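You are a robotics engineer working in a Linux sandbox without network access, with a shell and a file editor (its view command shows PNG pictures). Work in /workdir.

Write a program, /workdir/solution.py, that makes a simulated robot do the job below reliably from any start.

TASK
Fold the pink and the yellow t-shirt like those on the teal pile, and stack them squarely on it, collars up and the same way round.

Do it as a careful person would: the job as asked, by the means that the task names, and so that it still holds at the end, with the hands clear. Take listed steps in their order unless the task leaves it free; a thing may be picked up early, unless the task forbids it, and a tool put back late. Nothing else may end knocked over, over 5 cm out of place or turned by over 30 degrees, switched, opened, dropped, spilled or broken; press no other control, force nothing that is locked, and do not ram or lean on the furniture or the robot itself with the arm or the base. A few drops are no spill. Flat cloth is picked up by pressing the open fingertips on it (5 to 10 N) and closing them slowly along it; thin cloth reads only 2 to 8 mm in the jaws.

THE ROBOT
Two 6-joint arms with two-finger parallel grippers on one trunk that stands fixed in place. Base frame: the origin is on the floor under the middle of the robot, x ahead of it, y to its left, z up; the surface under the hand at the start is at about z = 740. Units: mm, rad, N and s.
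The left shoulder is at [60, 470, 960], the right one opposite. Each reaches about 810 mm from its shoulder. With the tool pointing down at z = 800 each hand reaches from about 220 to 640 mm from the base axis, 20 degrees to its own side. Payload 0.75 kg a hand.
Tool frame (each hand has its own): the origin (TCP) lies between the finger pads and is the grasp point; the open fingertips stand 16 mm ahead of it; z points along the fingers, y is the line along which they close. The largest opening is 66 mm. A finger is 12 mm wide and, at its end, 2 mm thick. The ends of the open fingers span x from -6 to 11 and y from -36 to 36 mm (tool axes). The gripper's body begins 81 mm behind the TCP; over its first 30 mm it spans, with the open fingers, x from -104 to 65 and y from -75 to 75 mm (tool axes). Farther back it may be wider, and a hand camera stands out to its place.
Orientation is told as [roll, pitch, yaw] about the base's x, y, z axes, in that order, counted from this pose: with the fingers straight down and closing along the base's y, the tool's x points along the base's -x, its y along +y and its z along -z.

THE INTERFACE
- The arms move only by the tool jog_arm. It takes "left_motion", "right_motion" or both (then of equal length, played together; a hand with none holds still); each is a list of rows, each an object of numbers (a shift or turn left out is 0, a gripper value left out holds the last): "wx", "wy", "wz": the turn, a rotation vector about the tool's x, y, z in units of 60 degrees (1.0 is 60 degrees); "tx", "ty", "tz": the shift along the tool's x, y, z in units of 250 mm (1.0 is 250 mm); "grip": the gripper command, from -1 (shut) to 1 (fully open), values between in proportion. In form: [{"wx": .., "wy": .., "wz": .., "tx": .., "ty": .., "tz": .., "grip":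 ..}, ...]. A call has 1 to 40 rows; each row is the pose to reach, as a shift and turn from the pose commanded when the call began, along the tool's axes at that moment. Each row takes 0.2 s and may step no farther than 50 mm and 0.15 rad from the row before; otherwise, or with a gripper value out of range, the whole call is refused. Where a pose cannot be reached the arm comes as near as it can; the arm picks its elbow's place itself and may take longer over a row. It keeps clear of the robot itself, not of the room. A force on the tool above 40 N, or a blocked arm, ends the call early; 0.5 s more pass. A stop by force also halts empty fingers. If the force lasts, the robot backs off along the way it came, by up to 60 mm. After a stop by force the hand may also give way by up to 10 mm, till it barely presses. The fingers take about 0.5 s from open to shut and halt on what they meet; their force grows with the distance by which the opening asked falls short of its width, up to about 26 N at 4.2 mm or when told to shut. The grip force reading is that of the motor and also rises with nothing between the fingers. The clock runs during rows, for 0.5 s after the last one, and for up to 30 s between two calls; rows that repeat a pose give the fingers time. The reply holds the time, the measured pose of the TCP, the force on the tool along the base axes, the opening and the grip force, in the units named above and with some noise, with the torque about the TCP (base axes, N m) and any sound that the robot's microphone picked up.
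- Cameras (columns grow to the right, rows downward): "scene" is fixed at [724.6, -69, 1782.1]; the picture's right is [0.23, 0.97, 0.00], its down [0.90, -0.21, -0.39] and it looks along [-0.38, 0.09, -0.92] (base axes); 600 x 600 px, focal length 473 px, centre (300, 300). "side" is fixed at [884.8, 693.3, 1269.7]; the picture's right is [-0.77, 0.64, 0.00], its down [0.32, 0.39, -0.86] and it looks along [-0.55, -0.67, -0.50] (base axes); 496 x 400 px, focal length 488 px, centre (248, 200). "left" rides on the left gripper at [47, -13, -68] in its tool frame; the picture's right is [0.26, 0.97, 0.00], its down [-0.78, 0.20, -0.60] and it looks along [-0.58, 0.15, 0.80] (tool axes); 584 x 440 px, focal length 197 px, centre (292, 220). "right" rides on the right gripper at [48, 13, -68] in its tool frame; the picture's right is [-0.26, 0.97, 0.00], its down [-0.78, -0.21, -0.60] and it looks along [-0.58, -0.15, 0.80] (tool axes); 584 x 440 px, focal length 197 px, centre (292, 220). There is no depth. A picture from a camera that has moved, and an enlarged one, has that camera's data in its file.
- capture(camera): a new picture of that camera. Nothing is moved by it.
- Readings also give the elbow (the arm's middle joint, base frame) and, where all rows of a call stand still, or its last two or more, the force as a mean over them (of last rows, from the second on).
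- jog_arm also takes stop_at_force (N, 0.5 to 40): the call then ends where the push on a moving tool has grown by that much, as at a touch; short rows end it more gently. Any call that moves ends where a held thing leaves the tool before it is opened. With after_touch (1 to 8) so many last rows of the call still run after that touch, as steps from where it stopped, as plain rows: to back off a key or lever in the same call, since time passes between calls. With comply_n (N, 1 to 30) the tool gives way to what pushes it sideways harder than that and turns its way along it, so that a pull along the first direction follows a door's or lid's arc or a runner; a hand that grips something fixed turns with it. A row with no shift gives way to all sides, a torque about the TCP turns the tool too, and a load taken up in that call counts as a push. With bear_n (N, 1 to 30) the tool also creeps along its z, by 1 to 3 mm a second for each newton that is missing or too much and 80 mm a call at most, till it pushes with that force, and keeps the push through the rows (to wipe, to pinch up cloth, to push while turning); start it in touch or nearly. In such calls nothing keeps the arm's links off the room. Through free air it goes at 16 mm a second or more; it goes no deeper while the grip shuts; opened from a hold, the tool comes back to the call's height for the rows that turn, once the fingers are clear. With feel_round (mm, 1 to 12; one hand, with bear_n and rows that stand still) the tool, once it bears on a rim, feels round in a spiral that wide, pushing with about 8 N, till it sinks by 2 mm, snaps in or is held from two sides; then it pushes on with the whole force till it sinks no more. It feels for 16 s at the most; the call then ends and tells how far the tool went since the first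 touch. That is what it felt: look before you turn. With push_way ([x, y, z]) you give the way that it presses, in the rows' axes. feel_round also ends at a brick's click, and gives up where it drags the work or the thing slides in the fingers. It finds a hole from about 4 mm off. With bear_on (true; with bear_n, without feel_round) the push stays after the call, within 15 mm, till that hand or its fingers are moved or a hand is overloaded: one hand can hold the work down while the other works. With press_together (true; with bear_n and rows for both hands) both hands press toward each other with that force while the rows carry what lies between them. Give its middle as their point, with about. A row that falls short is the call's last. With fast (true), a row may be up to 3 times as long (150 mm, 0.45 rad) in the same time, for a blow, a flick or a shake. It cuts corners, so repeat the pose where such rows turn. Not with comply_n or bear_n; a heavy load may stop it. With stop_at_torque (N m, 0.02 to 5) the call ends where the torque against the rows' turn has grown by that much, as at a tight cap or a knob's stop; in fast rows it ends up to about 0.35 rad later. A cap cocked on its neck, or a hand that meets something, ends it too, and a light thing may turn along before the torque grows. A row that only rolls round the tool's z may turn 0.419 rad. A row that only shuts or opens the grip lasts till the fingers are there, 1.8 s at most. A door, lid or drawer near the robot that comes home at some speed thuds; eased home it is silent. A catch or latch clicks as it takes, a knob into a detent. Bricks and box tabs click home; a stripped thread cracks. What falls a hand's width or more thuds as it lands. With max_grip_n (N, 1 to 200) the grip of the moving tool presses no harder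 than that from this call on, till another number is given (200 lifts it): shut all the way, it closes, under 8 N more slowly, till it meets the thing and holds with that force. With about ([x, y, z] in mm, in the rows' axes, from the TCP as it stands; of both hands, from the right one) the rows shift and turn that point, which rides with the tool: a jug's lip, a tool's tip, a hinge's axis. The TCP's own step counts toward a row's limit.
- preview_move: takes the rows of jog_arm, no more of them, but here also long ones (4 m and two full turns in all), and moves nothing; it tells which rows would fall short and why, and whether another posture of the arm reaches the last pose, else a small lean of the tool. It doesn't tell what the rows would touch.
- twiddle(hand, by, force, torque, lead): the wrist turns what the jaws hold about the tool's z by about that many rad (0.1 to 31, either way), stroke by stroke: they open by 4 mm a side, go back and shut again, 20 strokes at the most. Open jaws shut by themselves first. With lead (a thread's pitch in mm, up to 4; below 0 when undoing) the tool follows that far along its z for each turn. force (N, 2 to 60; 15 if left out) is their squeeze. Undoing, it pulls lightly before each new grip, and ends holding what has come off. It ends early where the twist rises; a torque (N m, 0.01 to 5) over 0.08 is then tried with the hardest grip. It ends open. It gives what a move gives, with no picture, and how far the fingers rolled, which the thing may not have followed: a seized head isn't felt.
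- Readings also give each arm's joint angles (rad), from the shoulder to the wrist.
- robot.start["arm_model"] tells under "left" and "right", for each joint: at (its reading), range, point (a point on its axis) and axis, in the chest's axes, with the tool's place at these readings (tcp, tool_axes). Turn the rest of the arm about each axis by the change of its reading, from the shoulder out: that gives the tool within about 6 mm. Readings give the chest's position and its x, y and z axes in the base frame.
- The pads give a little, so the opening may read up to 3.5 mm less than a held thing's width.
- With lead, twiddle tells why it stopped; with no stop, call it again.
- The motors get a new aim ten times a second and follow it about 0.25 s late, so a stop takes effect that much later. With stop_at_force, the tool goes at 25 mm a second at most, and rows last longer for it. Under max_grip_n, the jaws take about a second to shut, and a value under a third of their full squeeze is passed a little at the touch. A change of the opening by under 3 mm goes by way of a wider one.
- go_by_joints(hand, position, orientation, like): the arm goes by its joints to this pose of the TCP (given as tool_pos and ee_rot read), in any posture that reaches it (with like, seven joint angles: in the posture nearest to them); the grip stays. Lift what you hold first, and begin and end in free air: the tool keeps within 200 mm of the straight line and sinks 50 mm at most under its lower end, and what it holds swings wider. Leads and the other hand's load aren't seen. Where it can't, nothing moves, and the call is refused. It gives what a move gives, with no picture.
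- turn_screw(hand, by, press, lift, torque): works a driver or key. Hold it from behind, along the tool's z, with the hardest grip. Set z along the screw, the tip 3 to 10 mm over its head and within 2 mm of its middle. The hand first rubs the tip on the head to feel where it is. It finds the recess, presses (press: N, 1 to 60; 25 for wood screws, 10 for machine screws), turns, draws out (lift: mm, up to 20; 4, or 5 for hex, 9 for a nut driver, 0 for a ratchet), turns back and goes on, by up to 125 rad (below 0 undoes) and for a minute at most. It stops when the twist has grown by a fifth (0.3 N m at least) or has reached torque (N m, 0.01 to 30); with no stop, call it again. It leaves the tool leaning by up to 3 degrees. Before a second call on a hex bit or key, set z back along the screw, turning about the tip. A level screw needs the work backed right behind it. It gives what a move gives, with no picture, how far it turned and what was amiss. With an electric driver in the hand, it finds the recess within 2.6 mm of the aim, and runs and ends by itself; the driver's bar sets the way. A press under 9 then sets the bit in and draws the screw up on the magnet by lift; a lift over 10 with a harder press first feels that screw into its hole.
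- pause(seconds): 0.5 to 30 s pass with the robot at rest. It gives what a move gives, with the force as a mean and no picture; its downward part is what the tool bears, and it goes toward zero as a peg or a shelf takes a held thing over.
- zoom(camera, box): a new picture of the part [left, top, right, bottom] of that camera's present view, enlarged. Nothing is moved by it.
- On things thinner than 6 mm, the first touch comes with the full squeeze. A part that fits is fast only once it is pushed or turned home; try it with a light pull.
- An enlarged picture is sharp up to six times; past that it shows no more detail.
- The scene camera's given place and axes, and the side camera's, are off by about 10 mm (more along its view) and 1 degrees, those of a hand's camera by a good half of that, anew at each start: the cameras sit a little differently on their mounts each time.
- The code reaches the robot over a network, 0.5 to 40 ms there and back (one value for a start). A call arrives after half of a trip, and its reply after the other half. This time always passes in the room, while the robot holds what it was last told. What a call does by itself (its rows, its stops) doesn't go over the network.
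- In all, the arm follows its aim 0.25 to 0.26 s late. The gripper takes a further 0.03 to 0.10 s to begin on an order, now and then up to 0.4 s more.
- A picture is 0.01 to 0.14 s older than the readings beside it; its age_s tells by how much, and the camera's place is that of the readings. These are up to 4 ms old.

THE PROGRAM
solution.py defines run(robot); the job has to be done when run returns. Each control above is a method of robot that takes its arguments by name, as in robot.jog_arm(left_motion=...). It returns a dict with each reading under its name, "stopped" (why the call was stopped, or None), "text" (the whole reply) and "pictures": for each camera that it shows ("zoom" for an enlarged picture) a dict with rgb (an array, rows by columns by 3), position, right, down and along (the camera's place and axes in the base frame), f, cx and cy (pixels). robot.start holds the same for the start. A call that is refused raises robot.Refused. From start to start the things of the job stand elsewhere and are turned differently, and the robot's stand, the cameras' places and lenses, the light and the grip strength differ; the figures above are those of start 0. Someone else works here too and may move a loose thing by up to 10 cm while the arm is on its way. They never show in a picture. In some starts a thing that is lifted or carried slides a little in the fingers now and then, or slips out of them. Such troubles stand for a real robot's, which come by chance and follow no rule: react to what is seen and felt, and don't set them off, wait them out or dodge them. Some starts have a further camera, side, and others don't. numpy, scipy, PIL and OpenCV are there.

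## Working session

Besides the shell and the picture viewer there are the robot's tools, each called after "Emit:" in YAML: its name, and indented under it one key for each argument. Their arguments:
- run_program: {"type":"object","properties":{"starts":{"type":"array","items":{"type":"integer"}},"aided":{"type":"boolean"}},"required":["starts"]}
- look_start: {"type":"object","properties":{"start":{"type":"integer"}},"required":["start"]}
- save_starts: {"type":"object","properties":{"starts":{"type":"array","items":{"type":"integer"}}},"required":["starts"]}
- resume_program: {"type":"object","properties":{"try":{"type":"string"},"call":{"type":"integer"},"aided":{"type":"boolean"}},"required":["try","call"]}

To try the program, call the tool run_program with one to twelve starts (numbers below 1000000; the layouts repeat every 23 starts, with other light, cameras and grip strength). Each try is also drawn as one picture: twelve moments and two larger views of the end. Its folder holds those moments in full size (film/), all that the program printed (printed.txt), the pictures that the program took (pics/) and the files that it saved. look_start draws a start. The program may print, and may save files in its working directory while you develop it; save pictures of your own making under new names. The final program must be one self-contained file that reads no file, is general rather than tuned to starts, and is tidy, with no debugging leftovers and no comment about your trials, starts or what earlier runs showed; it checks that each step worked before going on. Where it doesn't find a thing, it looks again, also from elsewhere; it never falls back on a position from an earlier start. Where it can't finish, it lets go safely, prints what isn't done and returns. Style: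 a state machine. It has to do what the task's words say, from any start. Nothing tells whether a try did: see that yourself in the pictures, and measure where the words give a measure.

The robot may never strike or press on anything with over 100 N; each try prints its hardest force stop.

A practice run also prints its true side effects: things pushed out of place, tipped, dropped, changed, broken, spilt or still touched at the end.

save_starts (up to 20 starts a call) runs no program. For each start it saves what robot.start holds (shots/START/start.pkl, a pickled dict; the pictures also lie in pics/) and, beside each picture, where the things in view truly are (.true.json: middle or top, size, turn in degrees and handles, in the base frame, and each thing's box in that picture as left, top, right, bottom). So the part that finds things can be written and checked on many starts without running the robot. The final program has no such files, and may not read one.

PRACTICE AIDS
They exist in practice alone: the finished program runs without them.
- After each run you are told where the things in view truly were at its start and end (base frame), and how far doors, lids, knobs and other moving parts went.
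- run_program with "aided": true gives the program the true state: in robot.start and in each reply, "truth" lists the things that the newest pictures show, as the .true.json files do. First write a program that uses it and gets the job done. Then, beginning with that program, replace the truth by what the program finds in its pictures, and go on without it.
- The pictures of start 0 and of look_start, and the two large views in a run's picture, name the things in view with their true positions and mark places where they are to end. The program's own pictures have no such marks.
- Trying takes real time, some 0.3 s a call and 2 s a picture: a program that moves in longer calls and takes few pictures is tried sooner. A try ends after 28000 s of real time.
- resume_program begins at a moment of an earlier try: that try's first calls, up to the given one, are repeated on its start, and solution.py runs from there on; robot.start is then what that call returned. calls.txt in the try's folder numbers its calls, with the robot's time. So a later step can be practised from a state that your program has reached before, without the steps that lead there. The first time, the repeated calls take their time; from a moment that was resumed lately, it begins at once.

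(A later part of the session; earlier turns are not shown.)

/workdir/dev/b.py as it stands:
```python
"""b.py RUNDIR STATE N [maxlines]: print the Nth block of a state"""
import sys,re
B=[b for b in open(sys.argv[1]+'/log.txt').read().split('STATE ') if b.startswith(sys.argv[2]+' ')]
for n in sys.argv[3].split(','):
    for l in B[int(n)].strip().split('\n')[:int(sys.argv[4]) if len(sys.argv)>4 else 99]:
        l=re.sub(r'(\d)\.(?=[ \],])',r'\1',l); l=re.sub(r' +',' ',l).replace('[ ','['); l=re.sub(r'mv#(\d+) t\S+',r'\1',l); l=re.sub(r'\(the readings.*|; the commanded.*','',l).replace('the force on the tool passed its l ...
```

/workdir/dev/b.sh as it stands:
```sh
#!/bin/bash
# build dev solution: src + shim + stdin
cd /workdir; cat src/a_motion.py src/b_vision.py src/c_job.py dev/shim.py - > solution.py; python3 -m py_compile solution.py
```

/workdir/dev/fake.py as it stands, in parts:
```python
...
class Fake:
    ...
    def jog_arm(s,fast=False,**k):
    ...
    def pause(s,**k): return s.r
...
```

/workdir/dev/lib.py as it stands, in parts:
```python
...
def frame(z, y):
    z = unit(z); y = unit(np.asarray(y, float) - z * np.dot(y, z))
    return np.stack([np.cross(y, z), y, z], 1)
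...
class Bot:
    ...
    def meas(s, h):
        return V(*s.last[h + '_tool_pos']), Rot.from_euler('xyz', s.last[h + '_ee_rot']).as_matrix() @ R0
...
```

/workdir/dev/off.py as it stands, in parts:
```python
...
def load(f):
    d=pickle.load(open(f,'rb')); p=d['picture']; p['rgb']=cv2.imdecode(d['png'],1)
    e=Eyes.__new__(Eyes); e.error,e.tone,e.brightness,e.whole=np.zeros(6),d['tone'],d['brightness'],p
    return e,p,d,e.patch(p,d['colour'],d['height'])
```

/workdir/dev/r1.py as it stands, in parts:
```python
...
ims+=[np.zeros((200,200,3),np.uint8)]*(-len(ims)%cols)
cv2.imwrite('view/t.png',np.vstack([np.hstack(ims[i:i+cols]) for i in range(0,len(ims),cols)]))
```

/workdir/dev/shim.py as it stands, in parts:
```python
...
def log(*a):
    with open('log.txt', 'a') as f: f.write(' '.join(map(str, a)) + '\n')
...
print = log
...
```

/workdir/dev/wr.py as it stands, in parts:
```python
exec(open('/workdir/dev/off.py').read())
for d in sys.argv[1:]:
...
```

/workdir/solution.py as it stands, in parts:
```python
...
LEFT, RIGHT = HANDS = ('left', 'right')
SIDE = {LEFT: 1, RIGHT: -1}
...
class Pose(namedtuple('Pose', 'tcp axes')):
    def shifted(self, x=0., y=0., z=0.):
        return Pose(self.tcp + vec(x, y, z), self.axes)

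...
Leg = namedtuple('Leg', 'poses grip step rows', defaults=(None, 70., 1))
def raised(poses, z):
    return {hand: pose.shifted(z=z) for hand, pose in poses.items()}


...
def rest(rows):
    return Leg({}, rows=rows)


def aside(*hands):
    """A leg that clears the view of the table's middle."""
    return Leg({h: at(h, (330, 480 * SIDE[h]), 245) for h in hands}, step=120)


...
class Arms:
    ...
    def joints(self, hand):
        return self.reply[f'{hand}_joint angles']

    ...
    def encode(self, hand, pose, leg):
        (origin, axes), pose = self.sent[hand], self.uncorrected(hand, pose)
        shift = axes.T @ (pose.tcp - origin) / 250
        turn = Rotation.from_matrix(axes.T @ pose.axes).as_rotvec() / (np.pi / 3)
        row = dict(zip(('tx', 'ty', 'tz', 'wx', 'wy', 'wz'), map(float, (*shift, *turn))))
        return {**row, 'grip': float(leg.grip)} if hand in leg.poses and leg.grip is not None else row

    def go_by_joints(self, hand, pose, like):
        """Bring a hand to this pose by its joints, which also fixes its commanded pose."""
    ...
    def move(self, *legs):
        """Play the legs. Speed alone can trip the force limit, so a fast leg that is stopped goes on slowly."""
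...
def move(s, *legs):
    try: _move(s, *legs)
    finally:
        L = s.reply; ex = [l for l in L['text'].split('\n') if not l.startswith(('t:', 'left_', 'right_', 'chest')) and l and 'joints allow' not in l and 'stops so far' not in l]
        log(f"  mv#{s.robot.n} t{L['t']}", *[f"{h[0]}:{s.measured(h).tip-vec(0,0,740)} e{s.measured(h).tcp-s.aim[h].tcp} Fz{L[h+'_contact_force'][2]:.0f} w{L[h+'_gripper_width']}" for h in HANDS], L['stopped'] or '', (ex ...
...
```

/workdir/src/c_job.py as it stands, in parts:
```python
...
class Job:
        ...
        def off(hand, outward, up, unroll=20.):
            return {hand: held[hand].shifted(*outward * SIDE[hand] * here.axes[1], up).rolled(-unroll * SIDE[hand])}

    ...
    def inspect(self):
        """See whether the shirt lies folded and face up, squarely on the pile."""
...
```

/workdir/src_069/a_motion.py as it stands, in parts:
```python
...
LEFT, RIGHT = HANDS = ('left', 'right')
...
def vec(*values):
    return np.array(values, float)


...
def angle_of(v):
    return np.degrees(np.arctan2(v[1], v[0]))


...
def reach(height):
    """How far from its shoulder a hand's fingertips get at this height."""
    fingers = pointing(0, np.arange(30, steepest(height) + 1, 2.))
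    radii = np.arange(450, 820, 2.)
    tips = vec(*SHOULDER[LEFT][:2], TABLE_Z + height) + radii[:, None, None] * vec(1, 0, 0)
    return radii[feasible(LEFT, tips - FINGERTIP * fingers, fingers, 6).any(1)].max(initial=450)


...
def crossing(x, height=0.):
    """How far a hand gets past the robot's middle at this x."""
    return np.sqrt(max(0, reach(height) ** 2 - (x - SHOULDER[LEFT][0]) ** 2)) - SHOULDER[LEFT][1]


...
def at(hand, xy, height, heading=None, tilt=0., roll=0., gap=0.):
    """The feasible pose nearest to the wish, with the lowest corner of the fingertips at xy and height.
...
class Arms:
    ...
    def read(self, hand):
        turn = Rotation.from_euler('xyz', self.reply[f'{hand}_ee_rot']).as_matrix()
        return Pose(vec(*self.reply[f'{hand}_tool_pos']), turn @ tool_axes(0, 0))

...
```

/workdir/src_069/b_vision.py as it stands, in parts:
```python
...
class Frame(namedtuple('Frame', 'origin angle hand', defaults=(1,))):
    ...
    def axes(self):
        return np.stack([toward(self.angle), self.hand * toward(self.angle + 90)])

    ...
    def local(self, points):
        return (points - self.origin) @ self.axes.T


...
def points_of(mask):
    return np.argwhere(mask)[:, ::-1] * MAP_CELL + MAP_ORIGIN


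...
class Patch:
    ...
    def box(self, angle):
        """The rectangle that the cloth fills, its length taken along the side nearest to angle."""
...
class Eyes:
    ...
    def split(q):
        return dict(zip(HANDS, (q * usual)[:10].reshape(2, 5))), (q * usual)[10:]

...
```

```bash
cd /workdir && python3 dev/b.py runs/069_start187 scoop 0,1,2; python3 dev/b.py runs/069_start187 withdraw 0,1; python3 dev/b.py runs/069_start151 withdraw 0,1;  python3 dev/b.py runs/069_start179 withdraw 0; grep -h "out of reach" runs/069_start{179,187,162}/log.txt | cut -c1-700
```

```text
scoop call 314 t 394.8
 box [552 160] 2 214x180 ext [224 199]
 317 l:[492 247 98] e[1 -1 4] Fz3 w60.8 r:[498 71 98] e[-1 5 4] Fz4 w60.5 
 319 l:[490 246 26] e[-1 -3 6] Fz8 w60.3 r:[501 76 40] e[2 10 23] Fz14 w60.5 
 320 l:[491 246 26] e[-0 -3 3] Fz4 w60.2 r:[501 76 38] e[2 10 16] Fz4 w60.5 
 321 l:[494 245 26] e[2 6 3] Fz9 w60.5 r:[502 79 34] e[4 3 13] Fz10 w60.5 
 322 l:[494 233 26] e[2 5 4] Fz4 w61.0 r:[511 83 33] e[12 -3 11] Fz5 w60.5 
 323 l:[495 223 26] e[2 5 4] Fz6 w61.0 r:[505 95 29] e[6 -1 7] Fz6 w60.7 
 324 l:[498 217 26] e[5 9 3] Fz4 w60.9 r:[506 104 29] e[6 -1 7] Fz7 w60.2 
 325 l:[499 206 26] e[6 7 4] Fz5 w61.0 r:[506 115 29] e[5 -0 7] Fz6 w60.6 
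 326 l:[499 196 26] e[5 7 4] Fz5 w60.9 r:[508 125 29] e[5 0 7] Fz7 w60.6 
 327 l:[496 190 25] e[2 1 2] Fz3 w7.7 r:[506 122 23] e[3 -1 1] Fz5 w7.6
scoop call 354 t 438.8
 box [555 169] -0 206x181 ext [222 194]
 357 l:[496 256 86] e[-6 2 -7] Fz3 w61.4 r:[501 76 82] e[0 -8 -11] Fz3 w60.9 
 359 l:[493 256 25] e[-8 2 5] Fz26 w58.0 r:[500 83 27] e[-1 -1 10] Fz11 w59.9 
 360 l:[493 256 25] e[-8 2 -4] Fz12 w59.0 r:[500 84 27] e[-1 -1 6] Fz17 w59.8 
 361 l:[495 255 25] e[-6 11 -4] Fz14 w59.4 r:[508 87 27] e[6 -7 4] Fz18 w59.9 
 362 l:[495 255 25] e[-6 11 -6] Fz12 w59.8 r:[508 87 27] e[6 -7 2] Fz13 w59.9 
 363 l:[496 255 25] e[-6 10 -8] Fz9 w59.5 r:[508 87 27] e[6 -7 0] Fz12 w59.9 
 364 l:[496 255 26] e[-6 10 -10] Fz5 w60.3 r:[508 87 27] e[6 -7 0] Fz11 w60.2 
 365 l:[497 254 26] e[-5 9 -12] Fz1 w60.4 r:[508 87 27] e[6 -7 0] Fz11 w60.3 
 366 l:[497 249 26] e[0 0 0] Fz0 w61.0 r:[513 89 27] e[0 0 0] Fz-1 w60.1 stopped in row 1 (right hand): F 40 N 
 367 l:[500 265 40] e[-2 1 -6] Fz-6 w61.0 r:[495 76 27] e[-5 1 -7] Fz-6 w60.9 
scoop: a move ended early: stopped in row 1 (right hand): F 40 N 
 368 l:[332 485 245] e[2 5 0] Fz2 w33.0 r:[336 -478 240] e[6 2 -5] Fz2 w33.1
scoop call 368 t 453.4
 box [555 169] -0 206x181 ext [222 194]
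 373 l:[510 255 88] e[-4 0 -5] Fz4 w61.2 r:[511 76 77] e[-1 -8 -17] Fz3 w60.7 
 375 l:[506 255 24] e[-8 1 5] Fz24 w58.4 r:[517 82 27] e[3 -2 10] Fz20 w60.1 
 376 l:[506 255 25] e[-8 1 -4] Fz11 w59.5 r:[517 83 27] e[2 -1 3] Fz9 w60.1 
 377 l:[507 254 26] e[0 0 0] Fz-0 w60.3 r:[522 85 27] e[0 0 0] Fz-1 w59.9 stopped in row 1 (right hand): F 40 N 
 378 l:[510 263 28] e[-4 -2 -9] Fz-7 w61.0 r:[510 76 27] e[-3 2 -5] Fz-8 w60.7 
scoop: a move ended early: stopped in row 1 (right hand): F 40 N 
 379 l:[332 479 244] e[1 -1 -1] Fz1 w33.0 r:[337 -479 243] e[7 1 -2] Fz2 w32.7
withdraw call 333 t 416.2
 334 l:[569 -109 85] e[0 0 0] Fz9 w0.1 r:[565 -187 55] e[-3 10 6] Fz8 w6.9 (['left hand out of reach, approached as far as the arm can: row 14 (row 14: joint 2 at its end (1 is at the shoulder); short by 25.0 mm and 0.0 rad)'], [[
withdraw: a pose is out of reach
 335 l:[572 -47 170] e[3 2 -15] Fz-7 w32.8 r:[568 -255 139] e[1 2 -9] Fz-6 w33.1 
 338 l:[329 478 241] e[-1 -2 -4] Fz1 w32.8 r:[329 -479 241] e[-1 1 -4] Fz1 w33.1
withdraw call 419 t 506.1
 421 l:[544 1 127] e[-1 -1 -12] Fz-5 w0.0 r:[536 -208 73] e[-3 8 7] Fz6 w3.8 
 422 l:[542 -64 73] e[-2 -1 0] Fz6 w0.0 r:[534 -266 128] e[-3 4 -4] Fz-5 w0.0 
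 423 l:[189 753 280] e[-12 -6 -15] Fz-3 w0.0 r:[198 -754 286] e[-3 5 -9] Fz-4 w0.0
withdraw call 296 t 353.7
 297 l:[471 -61 104] e[-0 -1 -14] Fz-7 w0.1 r:[462 -257 51] e[-3 9 5] Fz6 w6.2 
 298 l:[469 -128 54] e[-0 -2 3] Fz9 w0.1 r:[465 -313 105] e[1 7 -6] Fz-6 w0.0 
 299 l:[201 755 290] e[1 -5 -5] Fz-4 w0.1 r:[198 -754 282] e[-2 5 -14] Fz-3 w0.0
withdraw call 333 t 398.6
 335 l:[468 -80 125] e[-1 -1 -14] Fz-6 w0.0 r:[460 -241 71] e[-3 6 4] Fz5 w8.3 
 336 l:[467 -145 72] e[-1 -0 0] Fz7 w0.0 r:[461 -295 127] e[-1 5 -5] Fz-6 w0.0 
 337 l:[192 753 274] e[-8 -6 -21] Fz-4 w0.0 r:[200 -753 282] e[-0 6 -13] Fz-3 w0.0
withdraw call 303 t 376.8
 310 l:[517 -164 87] e[0 0 0] Fz4 w0.1 r:[509 -221 54] e[-3 8 4] Fz5 w7.7 (['left hand out of reach, approached as far as the arm can: row 1 (row 1: joint 2 at its end (1 is at the shoulder); short by 28.0 mm and 0.052 rad)'], [[0
withdraw: a pose is out of reach
 311 l:[515 -105 171] e[-2 -2 -16] Fz-8 w33.1 r:[513 -284 143] e[1 5 -7] Fz-6 w32.8 
 314 l:[330 479 240] e[-0 -1 -5] Fz2 w33.1 r:[328 -481 241] e[-1 -1 -4] Fz1 w32.8
  mv#310 t384.8 l:[ 517. -164.   87.] e[0. 0. 0.] Fz4 w0.1 r:[ 509. -221.   54.] e[-3.  8.  4.] Fz5 w7.7  (['left hand out of reach, approached as far as the arm can: row 1 (row 1: joint 2 at its end (1 is at the shoulder); short by 28.0 mm and 0.052 rad)'], [[0.871, 1.232, 0.0, 0.663, 1.279, 0.283, 2.838], [0.091, 0.843, 0.0, 1.714, 1.587, 1.171, 2.199]])
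withdraw: a pose is out of reach
  mv#352 t430.7 l:[ 505. -153.   97.] e[0. 0. 0.] Fz7 w0.0 r:[ 503. -238.   61.] e[-6.  5. -5.] Fz8 w8.4  (['left hand out of reach, approached as far as the arm can: row 14 (row 14: joint 2 at its end (1 is at the shoulder); short by 30.0 mm and 0.0 rad)'], [[0.801, 1.229, 0.0, 0.642, 1.333, 0.567, 2.847], [0.054, 0.805, 0.0, 1.745, 1.529, 1.183, 2.227]])
withdraw: a pose is out of reach
  mv#334 t419.6 l:[ 569. -109.   85.] e[0. 0. 0.] Fz9 w0.1 r:[ 565. -187.   55.] e[-3. 10.  6.] Fz8 w6.9  (['left hand out of reach, approached as far as the arm can: row 14 (row 14: joint 2 at its end (1 is at the shoulder); short by 25.0 mm and 0.0 rad)'], [[0.738, 1.229, 0.0, 0.684, 1.421, 0.457, 2.787], [0.175, 0.974, 0.0, 1.407, 1.477, 1.189, 2.388]])
withdraw: a pose is out of reach
  mv#356 t437.8 l:[ 474. -155.   98.] e[0. 0. 0.] Fz5 w0.0 r:[ 468. -240.   67.] e[-4.  8.  4.] Fz6 w7.7  (['left hand out of reach, approached as far as the arm can: row 15 (row 15: joint 2 at its end (1 is at the shoulder); short by 25.0 mm and 0.0 rad)'], [[0.801, 1.229, 0.0, 0.62, 1.271, 0.733, 2.822], [0.084, 0.724, 0.0, 1.962, 1.604, 1.159, 2.066]])
withdraw: a pose is out of reach
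```

```bash
cd /workdir && cat > /tmp/q.py <<'E'
exec(open('src/a_motion.py').read()+open('src/b_vision.py').read())
np.set_printoptions(precision=0,suppress=True)
for h in 0,20,45,59,80,110: print(h,reach(h),end=' | ')
print()
def show(p):
    z=p.axes[:,2]; return f"{p.tip-vec(0,0,740)} hd{angle_of(z):.0f} tl{np.degrees(np.arccos(-z[2])):.0f}"
for x,y in (470,-121),(475,-135),(515,-140),(515,-160),(569,-90):
    print(x,y,'held',show(at(LEFT,(x,y),59,-85,70,270)),'in',show(at(LEFT,(x,y-30),61,-85,70,250)),'pin',show(at(LEFT,(x,y-5),47,-85,70,250)))
for e in 300,350,390,432,448:
    x=max(e+70,430); print(e,x,-min(195,crossing(x+52,58)+55), max(e+92,435), min(165,crossing(max(e+92,435)-58)+42))
E
python3 /tmp/q.py; grep -h "pile \[" runs/069_start{179,187,162,151}/log.txt | head -30 | tr '\n' ' '
```

```text
0 730.0 | 20 742.0 | 45 754.0 | 59 760.0 | 80 770.0 | 110 780.0 | 
470 -121 held [ 470. -121.   59.] hd-85 tl70 in [ 478. -151.   64.] hd-81 tl68 pin [ 478. -126.   50.] hd-85 tl70
475 -135 held [ 475. -135.   59.] hd-83 tl70 in [ 483. -163.   64.] hd-71 tl70 pin [ 483. -139.   50.] hd-79 tl69
515 -140 held [ 514. -139.   59.] hd-67 tl67 in [ 509. -149.   64.] hd-67 tl68 pin [ 517. -135.   50.] hd-65 tl67
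515 -160 held [ 505. -146.   59.] hd-67 tl69 in [ 500. -155.   64.] hd-67 tl70 pin [ 508. -143.   50.] hd-67 tl64
569 -90 held [569. -90.  59.] hd-63 tl70 in [ 565. -104.   64.] hd-61 tl69 pin [573. -89.  50.] hd-59 tl67
300 430 -195 435 165
350 430 -195 442 165
390 460 -195 482 165
432 502 -162.5499978356852 524 165
448 518 -148.47138347923226 540 165
  pile [ 781. -447.] 0.8   pile [ 462. -181.] -0.5   pile [ 463. -191.] 3.8   pile [ 770. -440.] 0.1   pile [ 774. -440.] 0.2   pile [ 856. -392.] 0.2   pile [ 764. -398.] -0.5   pile [ 513. -133.] -1.2   pile [ 513. -120.] 3.5   pile [ 780. -387.] -1.0   pile [ 846. -379.] -5.6   pile [ 698. -353.] 5.1   pile [ 422. -182.] -3.9   pile [ 417. -187.] 0.5   pile [ 695. -352.] 0.8   pile [ 643. -405.] 0.1   pile [ 413. -189.] -1.4   pile [ 412. -196.] -2.3   pile [ 643. -401.] -0.6 
```

```bash
cd /workdir && cat > dev/sc2.py <<'E'
import sys,re
for d in sys.argv[1:]:
    for b in open(d+'/log.txt').read().split('STATE '):
        if not b.startswith('scoop'): continue
        o=[]
        for l in b.split('\n'):
            m=re.findall(r'[lr]:\[([^\]]*)\] e\[([^\]]*)\] Fz(\S+) w(\S+)',l)
            if m:
                e=[float(v) for v in m[1][1].split()]; o.append(f"{e[1]:.0f},{e[2]:.0f},F{m[1][2]}"+('!' if 'stopped' in l else '')); w=(m[0][3],m[1][3])
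        print(d[-3:],' '.join(o[1:]),*w)
E
python3 dev/sc2.py runs/069* runs/065_start147
```

```text
151 3,10,F10 3,6,F3 -2,6,F6 -4,7,F11 -4,7,F7 -5,7,F6 -4,6,F8 -5,6,F8 -1,3,F4 8.5 6.5
151 2,10,F10 2,6,F7 -3,6,F5 -4,7,F7 -5,7,F8 -5,7,F9 -5,6,F7 -4,7,F6 1,5,F3 8.6 8.8
152 2,9,F15 3,4,F2 -2,4,F9 -3,4,F8 -4,4,F8 -3,4,F6 -3,4,F8 -3,5,F6 0,3,F6 7.4 8.9
152 2,10,F11 2,6,F6 -3,6,F6 -5,6,F9 -5,6,F8 -4,6,F8 -5,7,F9 -6,6,F12 -6,6,F8 0,2,F2 8.6 7.3
157 1,10,F14 1,4,F4 -3,5,F8 -5,5,F6 -5,5,F9 -6,5,F10 -6,5,F11 -5,5,F7 -6,5,F6 -6,5,F8 -1,2,F1 7.9 8.8
157 2,10,F13 2,5,F5 -3,5,F8 -5,5,F12 -4,5,F9 -4,5,F6 -6,5,F5 -7,5,F6 -7,5,F9 -2,2,F4 7.9 7.3
162 2,10,F13 2,5,F4 -2,5,F5 -2,6,F6 -3,5,F6 -5,5,F7 -5,5,F8 -5,5,F9 -5,5,F8 -1,3,F4 8.5 8.2
162 2,10,F12 2,6,F5 -4,6,F6 -5,6,F5 -5,6,F6 -4,6,F6 -4,6,F7 -3,6,F7 -4,6,F7 -1,5,F4 7.4 8.1
163 1,12,F18 2,5,F0 -4,6,F9 -4,6,F9 -4,6,F8 -4,6,F5 -5,6,F5 -4,6,F9 1,4,F4 7.7 7.5
163 2,12,F12 2,7,F6 -3,7,F5 -6,7,F10 -6,7,F11 -7,7,F8 -8,7,F7 -7,8,F9 3,6,F3 8.5 8.0
166 3,10,F12 3,6,F4 -1,6,F8 -4,6,F8 -5,6,F6 -6,6,F8 -6,6,F8 -6,6,F8 1,6,F2 7.0 8.1
166 2,10,F12 2,6,F6 -2,6,F7 -4,6,F10 -4,6,F8 -4,6,F8 -6,6,F10 -6,6,F11 -6,6,F10 -6,6,F7 -1,3,F2 8.8 7.8
167 -0,9,F22 -0,1,F9 -6,1,F15 -10,-1,F14 -12,-3,F13 -14,-3,F7 -15,-3,F5 -14,-3,F12 -3,-10,F4 8.0 7.3
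167 -1,9,F21 -1,1,F9 -6,1,F17 -8,-1,F12 -11,-1,F16 -13,-3,F12 -12,-2,F11 -14,-3,F8 -14,-3,F12 -5,-12,F2 7.5 8.1
179 3,10,F12 3,6,F5 -1,6,F8 -4,6,F6 -4,6,F8 -3,6,F9 -6,6,F7 -7,6,F6 -7,6,F12 -7,6,F8 -0,1,F3 7.8 9.0
179 -2,9,F24 -1,1,F10 -7,1,F21 -7,-1,F13 -7,-3,F11 -11,-3,F17 -10,-3,F13 -13,-3,F18 -16,-3,F16 -16,-3,F15 -16,-3,F14 -3,-13,F3 6.7 8.2
187 10,23,F14 10,16,F4 3,13,F10 -3,11,F5 -1,7,F6 -1,7,F7 -0,7,F6 0,7,F7 -1,1,F5 7.7 7.6
187 -1,10,F11 -1,6,F17 -7,4,F18 -7,2,F13 -7,0,F12 -7,0,F11 -7,0,F11 0,0,F-1! 1,-7,F-6 2,-5,F2 33.0 33.1
187 -2,10,F20 -1,3,F9 0,0,F-1! 2,-5,F-8 1,-2,F2 33.0 32.7
187 -1,10,F15 -0,5,F9 0,0,F-1! 1,-3,F-6 -6,-2,F2 33.4 33.3
187 -2,11,F6 -2,11,F6 -2,8,F8 -0,9,F3 0,10,F3 -1,9,F3 -1,9,F2 -1,9,F3 -1,9,F1 -1,9,F3 -1,9,F2 -5,9,F3 -9,9,F8 -13,9,F8 -13,9,F5 -0,8,F4 7.4 5.5
147 1,10,F22 1,2,F9 -5,2,F16 -4,2,F14 -7,2,F16 -10,2,F10 -11,2,F8 -13,2,F19 -5,-9,F3 7,-6,F-0 7,-7,F-1 32.8 33.0
147 0,10,F14 0,4,F12 -4,4,F19 -4,4,F18 -3,5,F18 -5,5,F18 0,0,F-5! 0,-3,F-6 -3,-11,F0 32.8 32.8
147 1,10,F22 1,1,F7 -4,1,F18 -7,2,F17 -6,1,F15 -6,1,F16 -6,2,F15 0,0,F-4! 0,-6,F-8 -2,-5,F1 32.9 33.5
```

```bash
cd /workdir && sed -i 's/o\[1:\]/o[:5]+["..",o[-2]]/' dev/sc2.py && python3 dev/sc2.py runs/069* runs/065*
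```

```text
151 4,9,F4 3,10,F10 3,6,F3 -2,6,F6 -4,7,F11 .. -5,6,F8 8.5 6.5
151 2,7,F4 2,10,F10 2,6,F7 -3,6,F5 -4,7,F7 .. -4,7,F6 8.6 8.8
152 4,9,F3 2,9,F15 3,4,F2 -2,4,F9 -3,4,F8 .. -3,5,F6 7.4 8.9
152 5,7,F4 2,10,F11 2,6,F6 -3,6,F6 -5,6,F9 .. -6,6,F8 8.6 7.3
157 5,5,F3 1,10,F14 1,4,F4 -3,5,F8 -5,5,F6 .. -6,5,F8 7.9 8.8
157 3,7,F3 2,10,F13 2,5,F5 -3,5,F8 -5,5,F12 .. -7,5,F9 7.9 7.3
162 4,10,F5 2,10,F13 2,5,F4 -2,5,F5 -2,6,F6 .. -5,5,F8 8.5 8.2
162 2,10,F4 2,10,F12 2,6,F5 -4,6,F6 -5,6,F5 .. -4,6,F7 7.4 8.1
163 2,9,F3 1,12,F18 2,5,F0 -4,6,F9 -4,6,F9 .. -4,6,F9 7.7 7.5
163 3,12,F3 2,12,F12 2,7,F6 -3,7,F5 -6,7,F10 .. -7,8,F9 8.5 8.0
166 3,8,F3 3,10,F12 3,6,F4 -1,6,F8 -4,6,F8 .. -6,6,F8 7.0 8.1
166 6,6,F4 2,10,F12 2,6,F6 -2,6,F7 -4,6,F10 .. -6,6,F7 8.8 7.8
167 -2,-8,F4 -0,9,F22 -0,1,F9 -6,1,F15 -10,-1,F14 .. -14,-3,F12 8.0 7.3
167 -0,-7,F3 -1,9,F21 -1,1,F9 -6,1,F17 -8,-1,F12 .. -14,-3,F12 7.5 8.1
179 4,5,F4 3,10,F12 3,6,F5 -1,6,F8 -4,6,F6 .. -7,6,F8 7.8 9.0
179 -2,-5,F3 -2,9,F24 -1,1,F10 -7,1,F21 -7,-1,F13 .. -16,-3,F14 6.7 8.2
187 5,4,F4 10,23,F14 10,16,F4 3,13,F10 -3,11,F5 .. 0,7,F7 7.7 7.6
187 -8,-11,F3 -1,10,F11 -1,6,F17 -7,4,F18 -7,2,F13 .. 1,-7,F-6 33.0 33.1
187 -8,-17,F3 -2,10,F20 -1,3,F9 0,0,F-1! 2,-5,F-8 .. 2,-5,F-8 33.0 32.7
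187 -6,-19,F4 -1,10,F15 -0,5,F9 0,0,F-1! 1,-3,F-6 .. 1,-3,F-6 33.4 33.3
187 -12,-15,F3 -2,11,F6 -2,11,F6 -2,8,F8 -0,9,F3 .. -13,9,F5 7.4 5.5
145 2,6,F3 2,10,F14 2,5,F5 -3,5,F9 -6,5,F11 .. -6,5,F10 8.0 8.8
145 5,8,F4 4,11,F7 5,8,F10 -2,8,F7 -5,8,F12 .. -7,8,F10 8.4 7.9
146 3,9,F4 2,11,F13 2,6,F6 -2,6,F9 -4,6,F9 .. -6,7,F10 6.1 8.4
146 4,9,F3 3,11,F15 3,6,F4 -2,6,F9 -4,6,F7 .. -6,6,F10 8.2 7.4
147 -0,-7,F3 1,10,F22 1,2,F9 -5,2,F16 -4,2,F14 .. 7,-6,F-0 32.8 33.0
147 -5,-9,F2 0,10,F14 0,4,F12 -4,4,F19 -4,4,F18 .. 0,-3,F-6 32.8 32.8
147 2,-8,F3 1,10,F22 1,1,F7 -4,1,F18 -7,2,F17 .. 0,-6,F-8 32.9 33.5
148 0,7,F3 1,8,F14 1,3,F7 -2,3,F8 -5,3,F7 .. -6,3,F10 7.1 10.7
148 0,4,F4 -1,8,F16 -1,2,F3 -4,2,F6 -5,2,F6 .. -6,2,F10 7.2 8.9
149 5,9,F4 4,10,F11 4,6,F4 -1,6,F10 -3,6,F7 .. -5,7,F8 6.8 8.4
149 1,8,F3 2,11,F16 2,5,F4 -3,5,F5 -4,5,F8 .. -4,5,F7 8.2 8.4
150 3,7,F4 2,10,F12 2,6,F5 -3,6,F8 -5,6,F9 .. -5,6,F6 7.2 6.8
150 2,6,F3 2,10,F9 2,7,F6 -3,7,F8 -4,7,F8 .. 8,-1,F-4 33.5 33.0
150 1,10,F3 0,10,F13 1,6,F6 -4,6,F12 -5,6,F6 .. 7,-2,F-6 33.0 33.2
150 1,6,F3 1,10,F8 1,7,F8 -3,7,F9 -6,8,F12 .. -7,8,F7 4.5 4.5
155 3,6,F4 4,10,F14 4,5,F3 -1,5,F8 -3,5,F8 .. -4,5,F10 8.5 7.5
155 6,9,F4 4,10,F13 4,6,F4 -1,5,F6 -3,6,F8 .. -6,6,F8 6.9 5.8
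156 6,8,F4 4,10,F14 4,5,F3 -2,5,F9 -3,5,F10 .. -6,5,F8 6.7 8.7
156 2,7,F5 2,10,F8 2,7,F8 -2,7,F9 -6,8,F10 .. -8,7,F10 7.9 7.3
161 3,7,F3 3,12,F12 3,7,F5 -2,8,F7 -4,8,F11 .. -5,8,F11 7.4 7.8
161 4,6,F3 3,12,F13 3,7,F7 -2,7,F7 -4,8,F8 .. -6,8,F8 7.2 7.4
```

```bash
cd /workdir && cut -c1-330 runs/064_start1/log.txt | head -40; ls runs/064_start1; sed -n '/mv#335/,/mv#359/p' runs/069_start187/log.txt | cut -c1-170; sed -n '334,341p' runs/069_start187/calls.txt | cut -c1-400
```

```text
  mv#1 t1.7 l:[332. 478. 246.] e[ 2. -2.  1.] Fz2 w65.8 r:[ 327. -478.  243.] e[-3.  2. -2.] Fz2 w65.9  
  mv#2 t2.9 l:[332. 481. 251.] e[2. 1. 6.] Fz3 w65.8 r:[ 330. -479.  247.] e[-0.  1.  2.] Fz2 w65.9  
{'stopped': None, 'text': 'every row is in reach', 'every row is in reach': '', 'truth': [{'name': 'pink t-shirt', 'centre': [484.0, 434.0, 766.0], 'corners': [[397.0, 384.0, 771.0], [544.0, 313.0, 747.0], [555.0, 524.0, 748.0], [393.0, 508.0, 745.0]], 'top_z': 813.0, 'own_corners': [[498.0, 422.0, 741.0], [487.0, 488.0, 741.0],
right hand would fall short: row 1 (row 1: the arm is stretched; short by 467.0 mm and 0.0 rad; no clear posture reaches the last pose from here)
  mv#6 t4.8 l:[333. 481. 251.] e[3. 1. 6.] Fz3 w65.8 r:[ 329. -468.  260.] e[-1. 12. 16.] Fz3 w65.9  
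t: 5.5
left_tool_pos: [335.4, 481.1, 1005.0]
left_ee_rot: [-0.004, -0.014, 0.04]
left_contact_force: [1.2, 0.4, 4.7]
left_ft_torque: [0.07, 0.16, 0.01]
left_gripper_width: 65.8
left_finger_force: 0.1
left_joint angles: [-0.044, -0.264, 0.0, 2.039, 0.003, 1.354, -0.005]
left_elbow: [37.7, 469.4, 1264.8]
right_tool_pos: [332.3, -478.0, 1000.0]
right_ee_rot: [0.005, 0.007, -0.035]
right_contact_force: [0.1, 1.8, 3.7]
right_ft_torque: [0.07, 0.07, -0.1]
right_gripper_width: 65.9
right_finger_force: 0.1
right_joint angles: [-0.033, -0.258, 0.0, 2.049, 0.005, 1.358, 0.0]
right_elbow: [40.1, -470.8, 1265.2]
chest position: [0.2, 0.0, 960.0]
chest axes: [[1.0, 0.0, 0.0], [0.0, 1.0, 0.0], [0.0, 0.0, 1.0]]
  mv#8 t6.7 l:[332. 481. 251.] e[2. 1. 6.] Fz4 w65.8 r:[ 329. -478.  244.] e[-1.  2. -1.] Fz3 w65.9  
  mv#12 t9.9 l:[331. 480. 252.] e[ 1. -0.  7.] Fz3 w65.8 r:[ 327. -479.  248.] e[-3.  1.  2.] Fz3 w65.9  
{'at': [1.00252, 0.78261, 0.0, 0.55938, 0.00122, 1.82352, 0.99431], 'range': [[-3.05433, 3.05433], [-1.81514, 1.22173], [0.0, 0.0], [0.03491, 3.10669], [-3.05433, 3.05433], [-1.8326, 2.19911], [-3.05433, 3.05433]], 'point': [[60.0, -470.0, -48.1], [60.0, -470.0, 0.0], [60.0, -470.0, 0.0], [196.6, -256.1, 170.7], [301.4, -92.0, 2
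STATE report call 12 t 9.9
not done: the pink shirt is not folded and stacked
not done: the yellow shirt is not folded and stacked
END 9.9
calls.txt
film
film.png
log.txt
pics
printed.txt
solution.py
state.pkl
  mv#335 t421.3 l:[572. -47. 170.] e[  3.   2. -15.] Fz-7 w32.8 r:[ 568. -255.  139.] e[ 1.  2. -9.] Fz-6 w33.1  
  mv#338 t428.1 l:[329. 478. 241.] e[-1. -2. -4.] Fz1 w32.8 r:[ 329. -479.  241.] e[-1.  1. -4.] Fz1 w33.1  
STATE inspect call 338 t 428.1
  true 
  box [ 525. -125.] 5 183x184 ext [207. 193.]
  print 0.16
STATE plan call 341 t 428.1
STATE bring call 341 t 428.1
  mv#344 t430.1 l:[574. 489.  49.] e[-3. -1. -3.] Fz3 w65.8 r:[ 328. -479.  241.] e[-1.  1. -4.] Fz1 w33.1  
  mv#346 t431.1 l:[578. 490.  12.] e[ 0. -1.  5.] Fz12 w65.6 r:[ 328. -479.  241.] e[-1.  1. -4.] Fz1 w33.1  
  mv#347 t431.9 l:[584. 490.  11.] e[11.  0. 17.] Fz20 w65.7 r:[ 328. -480.  241.] e[-1.  0. -4.] Fz1 w33.1  
  mv#348 t432.9 l:[583. 458.  11.] e[14. 17. 17.] Fz15 w65.8 r:[ 328. -480.  241.] e[-1.  0. -4.] Fz0 w33.1  
  mv#349 t434.0 l:[575. 323.  12.] e[16. 12. 18.] Fz21 w65.8 r:[ 328. -480.  241.] e[-1.  0. -4.] Fz1 w33.1  
  mv#350 t435.3 l:[566. 176.  13.] e[19. 11. 21.] Fz22 w65.8 r:[ 328. -480.  241.] e[-1.  0. -4.] Fz-0 w33.1  
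  mv#351 t436.0 l:[563. 165.  13.] e[23. 15. 22.] Fz21 w65.8 r:[ 328. -480.  241.] e[-1.  0. -4.] Fz-0 w33.1  
  mv#352 t438.8 l:[199. 758. 282.] e[ -1.  -2. -13.] Fz-4 w65.8 r:[ 328. -480.  241.] e[-1.  0. -4.] Fz-0 w33.1  
STATE swing call 352 t 438.8
  box [555. 169.] 180 206x181 ext [222. 194.]
STATE scoop call 354 t 438.8
  box [555. 169.] -0 206x181 ext [222. 194.]
  mv#357 t441.5 l:[496. 256.  86.] e[-6.  2. -7.] Fz3 w61.4 r:[501.  76.  82.] e[  0.  -8. -11.] Fz3 w60.9  
  mv#359 t443.1 l:[493. 256.  25.] e[-8.  2.  5.] Fz26 w58.0 r:[500.  83.  27.] e[-1. -1. 10.] Fz11 w59.9  
334 419.6 s jog_arm
335 421.3 s jog_arm
336 424.0 s go_by_joints
337 426.5 s go_by_joints
338 428.1 s jog_arm
339 428.1 s zoom
340 428.1 s capture
341 428.2 s zoom
```

```bash
cd /workdir && cp solution.py /tmp/sol069.py && dev/b.sh <<'E'
def SETUP(job):
    arms=job.arms; np.set_printoptions(precision=1)
    R={h: at(h,(520,150*SIDE[h]),260,-60*SIDE[h],50) for h in HANDS}
    def diff(a,b): return np.r_[a.tcp-b.tcp, np.degrees(Rotation.from_matrix(a.axes@b.axes.T).as_rotvec())]
    def ref():
        arms.adrift.clear(); arms.move(aside(*HANDS), rest(1), Leg(raised(R,60)), Leg(R)); return {h: arms.read(h) for h in HANDS}
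    def check(tag, before, sent, meas):
        now=ref()
        for h in HANDS:
            M=meas[h].axes@sent[h].axes.T; pred=Pose(meas[h].tcp+M@(before[h].tcp-sent[h].tcp), M@before[h].axes)
            log('##',tag,h,'seen',diff(now[h],before[h]),'if cmd=measured',diff(pred,before[h]))
        return now
    r=ref(); r=check('repeat',r,dict(arms.sent),dict(arms.sent))
    for k in range(2):
        arms.move(Leg({h: at(h,(600,400*SIDE[h]),200) for h in HANDS}), Leg({h: at(h,(560,400*SIDE[h]),260) for h in HANDS}))
        arms.go_by_joints(RIGHT, at(RIGHT,(450,-450),380) if k else arms.aim[RIGHT], arms.joints(RIGHT)); log(arms.reply['text'][-150:])
        r=check('joints',r,dict(arms.sent),{h: arms.read(h) for h in HANDS})
    arms.move(Leg({h: at(h,(600,400*SIDE[h]),200) for h in HANDS}), Leg({h: at(h,(560,400*SIDE[h]),260) for h in HANDS}))
    arms.reply=arms.robot.pause(seconds=.5)
    r=check('pause',r,dict(arms.sent),{h: arms.read(h) for h in HANDS})
    for d in 18,40:
        P=at(RIGHT,(900,-470),160,0,60); arms.move(Leg({RIGHT:P, LEFT: at(LEFT,(560,400),330)})); Q=P.shifted(d,0,0)
        arms.reply=arms.robot.jog_arm(fast=True,right_motion=[arms.encode(RIGHT,Q,Leg({}))]); log('##',[l for l in arms.reply['text'].split('\n') if 'reach' in l])
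        arms.aim[RIGHT]=arms.sent[RIGHT]=Q; log('## meas-sent',diff(arms.read(RIGHT),Q))
        m={h: arms.read(h) for h in HANDS}; s=dict(arms.sent)
        arms.reply=arms.robot.jog_arm(fast=True,right_motion=[arms.encode(RIGHT,P.shifted(-60,0,30),Leg({}))]); arms.aim[RIGHT]=arms.sent[RIGHT]=P.shifted(-60,0,30)
        r=check('short',r,s,m)
    return 'report'
E
```

```text
(no output)
```

Emit:
run_program:
  starts: [1]
  aided: true

```text
start 1: the program ran to its end; ended at 39 s after 19 calls; force stops 0; side effects: none; picture: runs/070_start1/film.png
truly, at the start (base frame, mm): pink t-shirt middle [484.0, 434.0, 766.0], its own corners (two of the hem, then the upper outer ends) [[498.0, 422.0, 741.0], [487.0, 488.0, 741.0], [480.0, 529.0, 745.0], [519.0, 342.0, 741.0]], the middle of its top edge [525.0, 542.0, 741.0], 24% lying open; yellow t-shirt middle [427.0, -356.0, 766.0], its own corners (two of the hem, then the upper outer ends) [[413.0, -344.0, 741.0], [424.0, -410.0, 741.0], [431.0, -451.0, 745.0], [392.0, -264.0, 741.0]], the middle of its top edge [386.0, -464.0, 741.0], 24% lying open
truly, at the end (base frame, mm): pink t-shirt middle [484.0, 434.0, 766.0], its own corners (two of the hem, then the upper outer ends) [[498.0, 422.0, 741.0], [487.0, 488.0, 741.0], [480.0, 529.0, 745.0], [519.0, 342.0, 741.0]], the middle of its top edge [525.0, 542.0, 741.0], 24% lying open; yellow t-shirt middle [427.0, -356.0, 766.0], its own corners (two of the hem, then the upper outer ends) [[413.0, -344.0, 741.0], [424.0, -410.0, 741.0], [431.0, -451.0, 745.0], [392.0, -264.0, 741.0]], the middle of its top edge [386.0, -464.0, 741.0], 24% lying open; folded teal t-shirt middle [695.0, -345.0, 771.0], turned -89.0 degrees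; folded teal t-shirt middle [705.0, -341.0, 750.0], turned -91.0 degrees
```

```bash
cd /workdir && grep -v "mv#" runs/070*/log.txt | cut -c1-400
```

```text
## repeat left seen [ 1.3  2.4  1.3 -0.2  0.1  0.5] if cmd=measured [ 0.  0.  0.  0. -0. -0.]
## repeat right seen [ 0.5 -0.4  3.7 -0.1  0.2  0.2] if cmd=measured [ 0.  0.  0.  0. -0.  0.]
 1.672, -0.002]
right_elbow: [271.4, -442.5, 1181.7]
chest position: [0.2, 0.0, 960.0]
chest axes: [[1.0, 0.0, 0.0], [0.0, 1.0, 0.0], [0.0, 0.0, 1.0]]
## joints left seen [-0.3 -1.7 -0.4  0.1  0.1 -0. ] if cmd=measured [ 4.3  0.1 -6.5 -0.2  0.9  0.2]
## joints right seen [ -0.3   2.4 -10.8  -1.3   0.6  -0.3] if cmd=measured [  0.3  -1.1 -11.7  -0.1   1.4  -0.2]
 1.871, -0.003]
right_elbow: [173.2, -463.4, 1244.2]
chest position: [0.2, 0.0, 960.0]
chest axes: [[1.0, 0.0, 0.0], [0.0, 1.0, 0.0], [0.0, 0.0, 1.0]]
## joints left seen [-0.9 -2.1 -1.8 -0.2 -0.2  0.2] if cmd=measured [ 4.7 -0.3 -7.9 -0.   0.9  0.1]
## joints right seen [ 0.5 -5.6 -2.8  0.  -0.   0.4] if cmd=measured [ -0.2   2.  -13.6  -0.2   1.5   0.3]
## pause left seen [ 4.3  0.3  1.1  0.1  0.1 -0.1] if cmd=measured [ 3.3  1.1 -7.9 -0.   1.   0.2]
## pause right seen [-2.5  1.9 -1.9 -0.2  0.3 -0.1] if cmd=measured [  2.7  -4.5 -17.3  -0.3   2.1  -0.2]
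## ['right hand out of reach, approached as far as the arm can: row 1 (row 1: joint 2 at its end (1 is at the shoulder); short by 14.0 mm and 0.017 rad)']
## meas-sent [-16.2   0.4 -15.8  -0.2   0.9  -0.2]
## short left seen [-6.7  1.3 -1.6  0.2 -0.2 -0. ] if cmd=measured [-2.1 -0.2 -0.3 -0.3  0.2 -0.4]
## short right seen [-13.8   4.2  -1.4   0.2  -1.   -0. ] if cmd=measured [-13.7   1.9 -11.6  -0.2   0.9  -0.2]
## ['right hand out of reach, approached as far as the arm can: row 1 (row 1: joint 2 at its end (1 is at the shoulder); short by 22.0 mm and 0.017 rad)']
## meas-sent [-37.2  -0.5 -13.6  -0.1   0.2  -0.1]
## short left seen [ 7.9 -0.1  4.8 -0.1  0.2 -0.3] if cmd=measured [-3.5 -0.7  1.9 -0.2  0.5 -0.4]
## short right seen [-21.1   0.   -3.8   0.1  -0.6  -0. ] if cmd=measured [-36.3   0.3 -12.9  -0.1   0.2  -0.1]
STATE report call 19 t 38.8
not done: the pink shirt is not folded and stacked
not done: the yellow shirt is not folded and stacked
END 38.8
```

```bash
cd /workdir && python3 - <<'E'
import pickle,glob,numpy as np
np.set_printoptions(precision=1,suppress=True,linewidth=200)
for f in sorted(glob.glob('shots/*/start.pkl'),key=lambda f:int(f.split('/')[1])):
    s=pickle.load(open(f,'rb')); print(f.split('/')[1],*[(np.array(s[h+'_tool_pos']),np.degrees(s[h+'_ee_rot'])) for h in('left','right')])
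E
```

```text
0 (array([ 371.8,  292.5, 1017.3]), array([ 0.5,  1. , -0.1])) (array([348.4, -40.7, 965.6]), array([-1. ,  0.9,  0.4]))
1 (array([418.9, 357.3, 995.4]), array([ 0.4,  1.2, -0.1])) (array([351.2, -13.9, 999.2]), array([-1.1,  0.8,  0.4]))
2 (array([ 306.8,  344.8, 1033.3]), array([ 0.5,  1. , -0.1])) (array([285.9,  16. , 964.7]), array([-1.3,  0.6,  0.2]))
3 (array([ 360.7,  212.4, 1040.3]), array([ 0.7,  0.9, -0.2])) (array([348.9, -42.4, 965.1]), array([-1.2,  0.8,  0.5]))
4 (array([ 341.9,  241.5, 1069.8]), array([ 0.7,  0.8, -0.1])) (array([ 346.2,  -66.7, 1007.9]), array([-1. ,  0.7,  0.5]))
5 (array([ 431.9,  403.2, 1064.6]), array([0.3, 1.2, 0. ])) (array([350. , -30.8, 965.1]), array([-1.1,  0.8,  0.5]))
6 (array([ 361.1,  210. , 1029.4]), array([ 0.7,  0.9, -0.2])) (array([349. , -44.1, 965.4]), array([-1.1,  0.8,  0.4]))
7 (array([ 397.6,  353.7, 1082.6]), array([0.5, 1.1, 0. ])) (array([341.1, -87.8, 966.4]), array([-1.1,  0.8,  0.2]))
8 (array([369.8, 443.3, 990.7]), array([-0.1,  1.1,  0.1])) (array([285.9, -25.9, 994.2]), array([-1.1,  0.6,  0.3]))
9 (array([ 401. ,  353.1, 1019.1]), array([ 0.3,  1.1, -0.1])) (array([ 346.6,  -63.1, 1007.8]), array([-1. ,  0.8,  0.3]))
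10 (array([ 274.4,   93.1, 1084.7]), array([ 1.1,  0.6, -0.1])) (array([ 367.9, -197.4,  987.8]), array([-0.9,  0.9,  0.3]))
11 (array([450. , 367.1, 990.2]), array([0.4, 1.1, 0. ])) (array([349.3, -37.6, 965.2]), array([-1. ,  0.8,  0.5]))
12 (array([ 339.5,  308.9, 1061.5]), array([ 0.6,  1. , -0.1])) (array([347.7, -49.7, 965.3]), array([-1.1,  0.6,  0.3]))
13 (array([321.5, 319.5, 993.1]), array([ 0.6,  0.9, -0.1])) (array([347.3, -50.7, 965.9]), array([-1.1,  0.6,  0.4]))
14 (array([ 398.7,  282.6, 1027.9]), array([ 0.6,  1. , -0.1])) (array([345.5, -64.9, 997.1]), array([-1.1,  0.8,  0.3]))
15 (array([ 308.4,  174.4, 1095.3]), array([ 0.9,  0.9, -0.1])) (array([346.3, -58.4, 965.3]), array([-1.1,  0.8,  0.5]))
16 (array([ 359.5,  380.9, 1075.2]), array([0.4, 1.1, 0. ])) (array([282.7,  42.5, 964.2]), array([-1.3,  0.7,  0.5]))
17 (array([ 359.3,  213.2, 1049.5]), array([ 0.8,  1. , -0.2])) (array([ 275.4,  -85.7, 1048.9]), array([-1.1,  0.7,  0.3]))
18 (array([ 313.2,  165. , 1036.8]), array([ 0.9,  0.6, -0.1])) (array([338.7, -94.9, 966.4]), array([-1. ,  0.8,  0.4]))
19 (array([ 260.4,  129. , 1090. ]), array([ 1. ,  0.6, -0.1])) (array([ 323.6, -140.3,  987.8]), array([-1. ,  0.7,  0.3]))
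20 (array([432.5, 308.1, 990.7]), array([ 0.5,  1.1, -0.1])) (array([ 284.5,  -46.3, 1022.1]), array([-1.2,  0.6,  0.4]))
21 (array([ 326.8,  135. , 1045.7]), array([ 1. ,  0.8, -0.2])) (array([ 271.4,  -98.7, 1072.7]), array([-1. ,  0.6,  0.3]))
22 (array([349.7,  43.5, 997.8]), array([ 1.1,  0.8, -0.3])) (array([ 365. , -289. , 1049.8]), array([-0.7,  0.9,  0.2]))
23 (array([ 385.3,  345.9, 1032. ]), array([0.4, 1.1, 0. ])) (array([ 283.1,  -51.7, 1055.8]), array([-1.1,  0.7,  0.5]))
24 (array([ 365.7,  400.8, 1097.1]), array([ 0.3,  1. , -0.1])) (array([350.7,  13.8, 964.6]), array([-1.2,  0.8,  0.4]))
46 (array([ 340. ,  243.7, 1092.5]), array([ 0.6,  0.9, -0.1])) (array([ 282.5,  -55.7, 1040.9]), array([-1. ,  0.7,  0.4]))
```

```bash
cd /workdir
cat dev/off.py; cat > dev/pr.py <<'E'
exec(open('/workdir/dev/off.py').read())
ims=[]
for d in sys.argv[1:]:
    for f in sorted(glob.glob(d+'/v*inspect.pkl')):
        e,p,dd,P=load(f); b=P.box(0); q=b.frame.local(points_of(P.printed))
        im=cv2.resize(cv2.imread(f[:-3]+'jpg')[95:245,95:245],(200,200),interpolation=cv2.INTER_CUBIC)
        m=np.median(q,0) if len(q) else vec(0,0)
        cv2.putText(im,f"{d.split('start')[-1]} n{len(q)} {m[0]:.0f},{m[1]:.0f} c{100*P.creases:.0f}",(2,14),0,.5,(0,0,200),1); ims.append(im)
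cols=9; ims+=[np.zeros((200,200,3),np.uint8)]*(-len(ims)%cols)
cv2.imwrite('view/t.png',np.vstack([np.hstack(ims[i:i+cols]) for i in range(0,len(ims),cols)]))
E
rm -f view/t.png; python3 dev/pr.py runs/069* runs/065*
```

```text
import pickle,glob,sys
exec(open('/workdir/src/a_motion.py').read()+open('/workdir/src/b_vision.py').read())
np.set_printoptions(precision=2,suppress=True,linewidth=200)
def load(f):
    d=pickle.load(open(f,'rb')); p=d['picture']; p['rgb']=cv2.imdecode(d['png'],1)
    e=Eyes.__new__(Eyes); e.error,e.tone,e.brightness,e.whole=np.zeros(6),d['tone'],d['brightness'],p
    return e,p,d,e.patch(p,d['colour'],d['height'])
```

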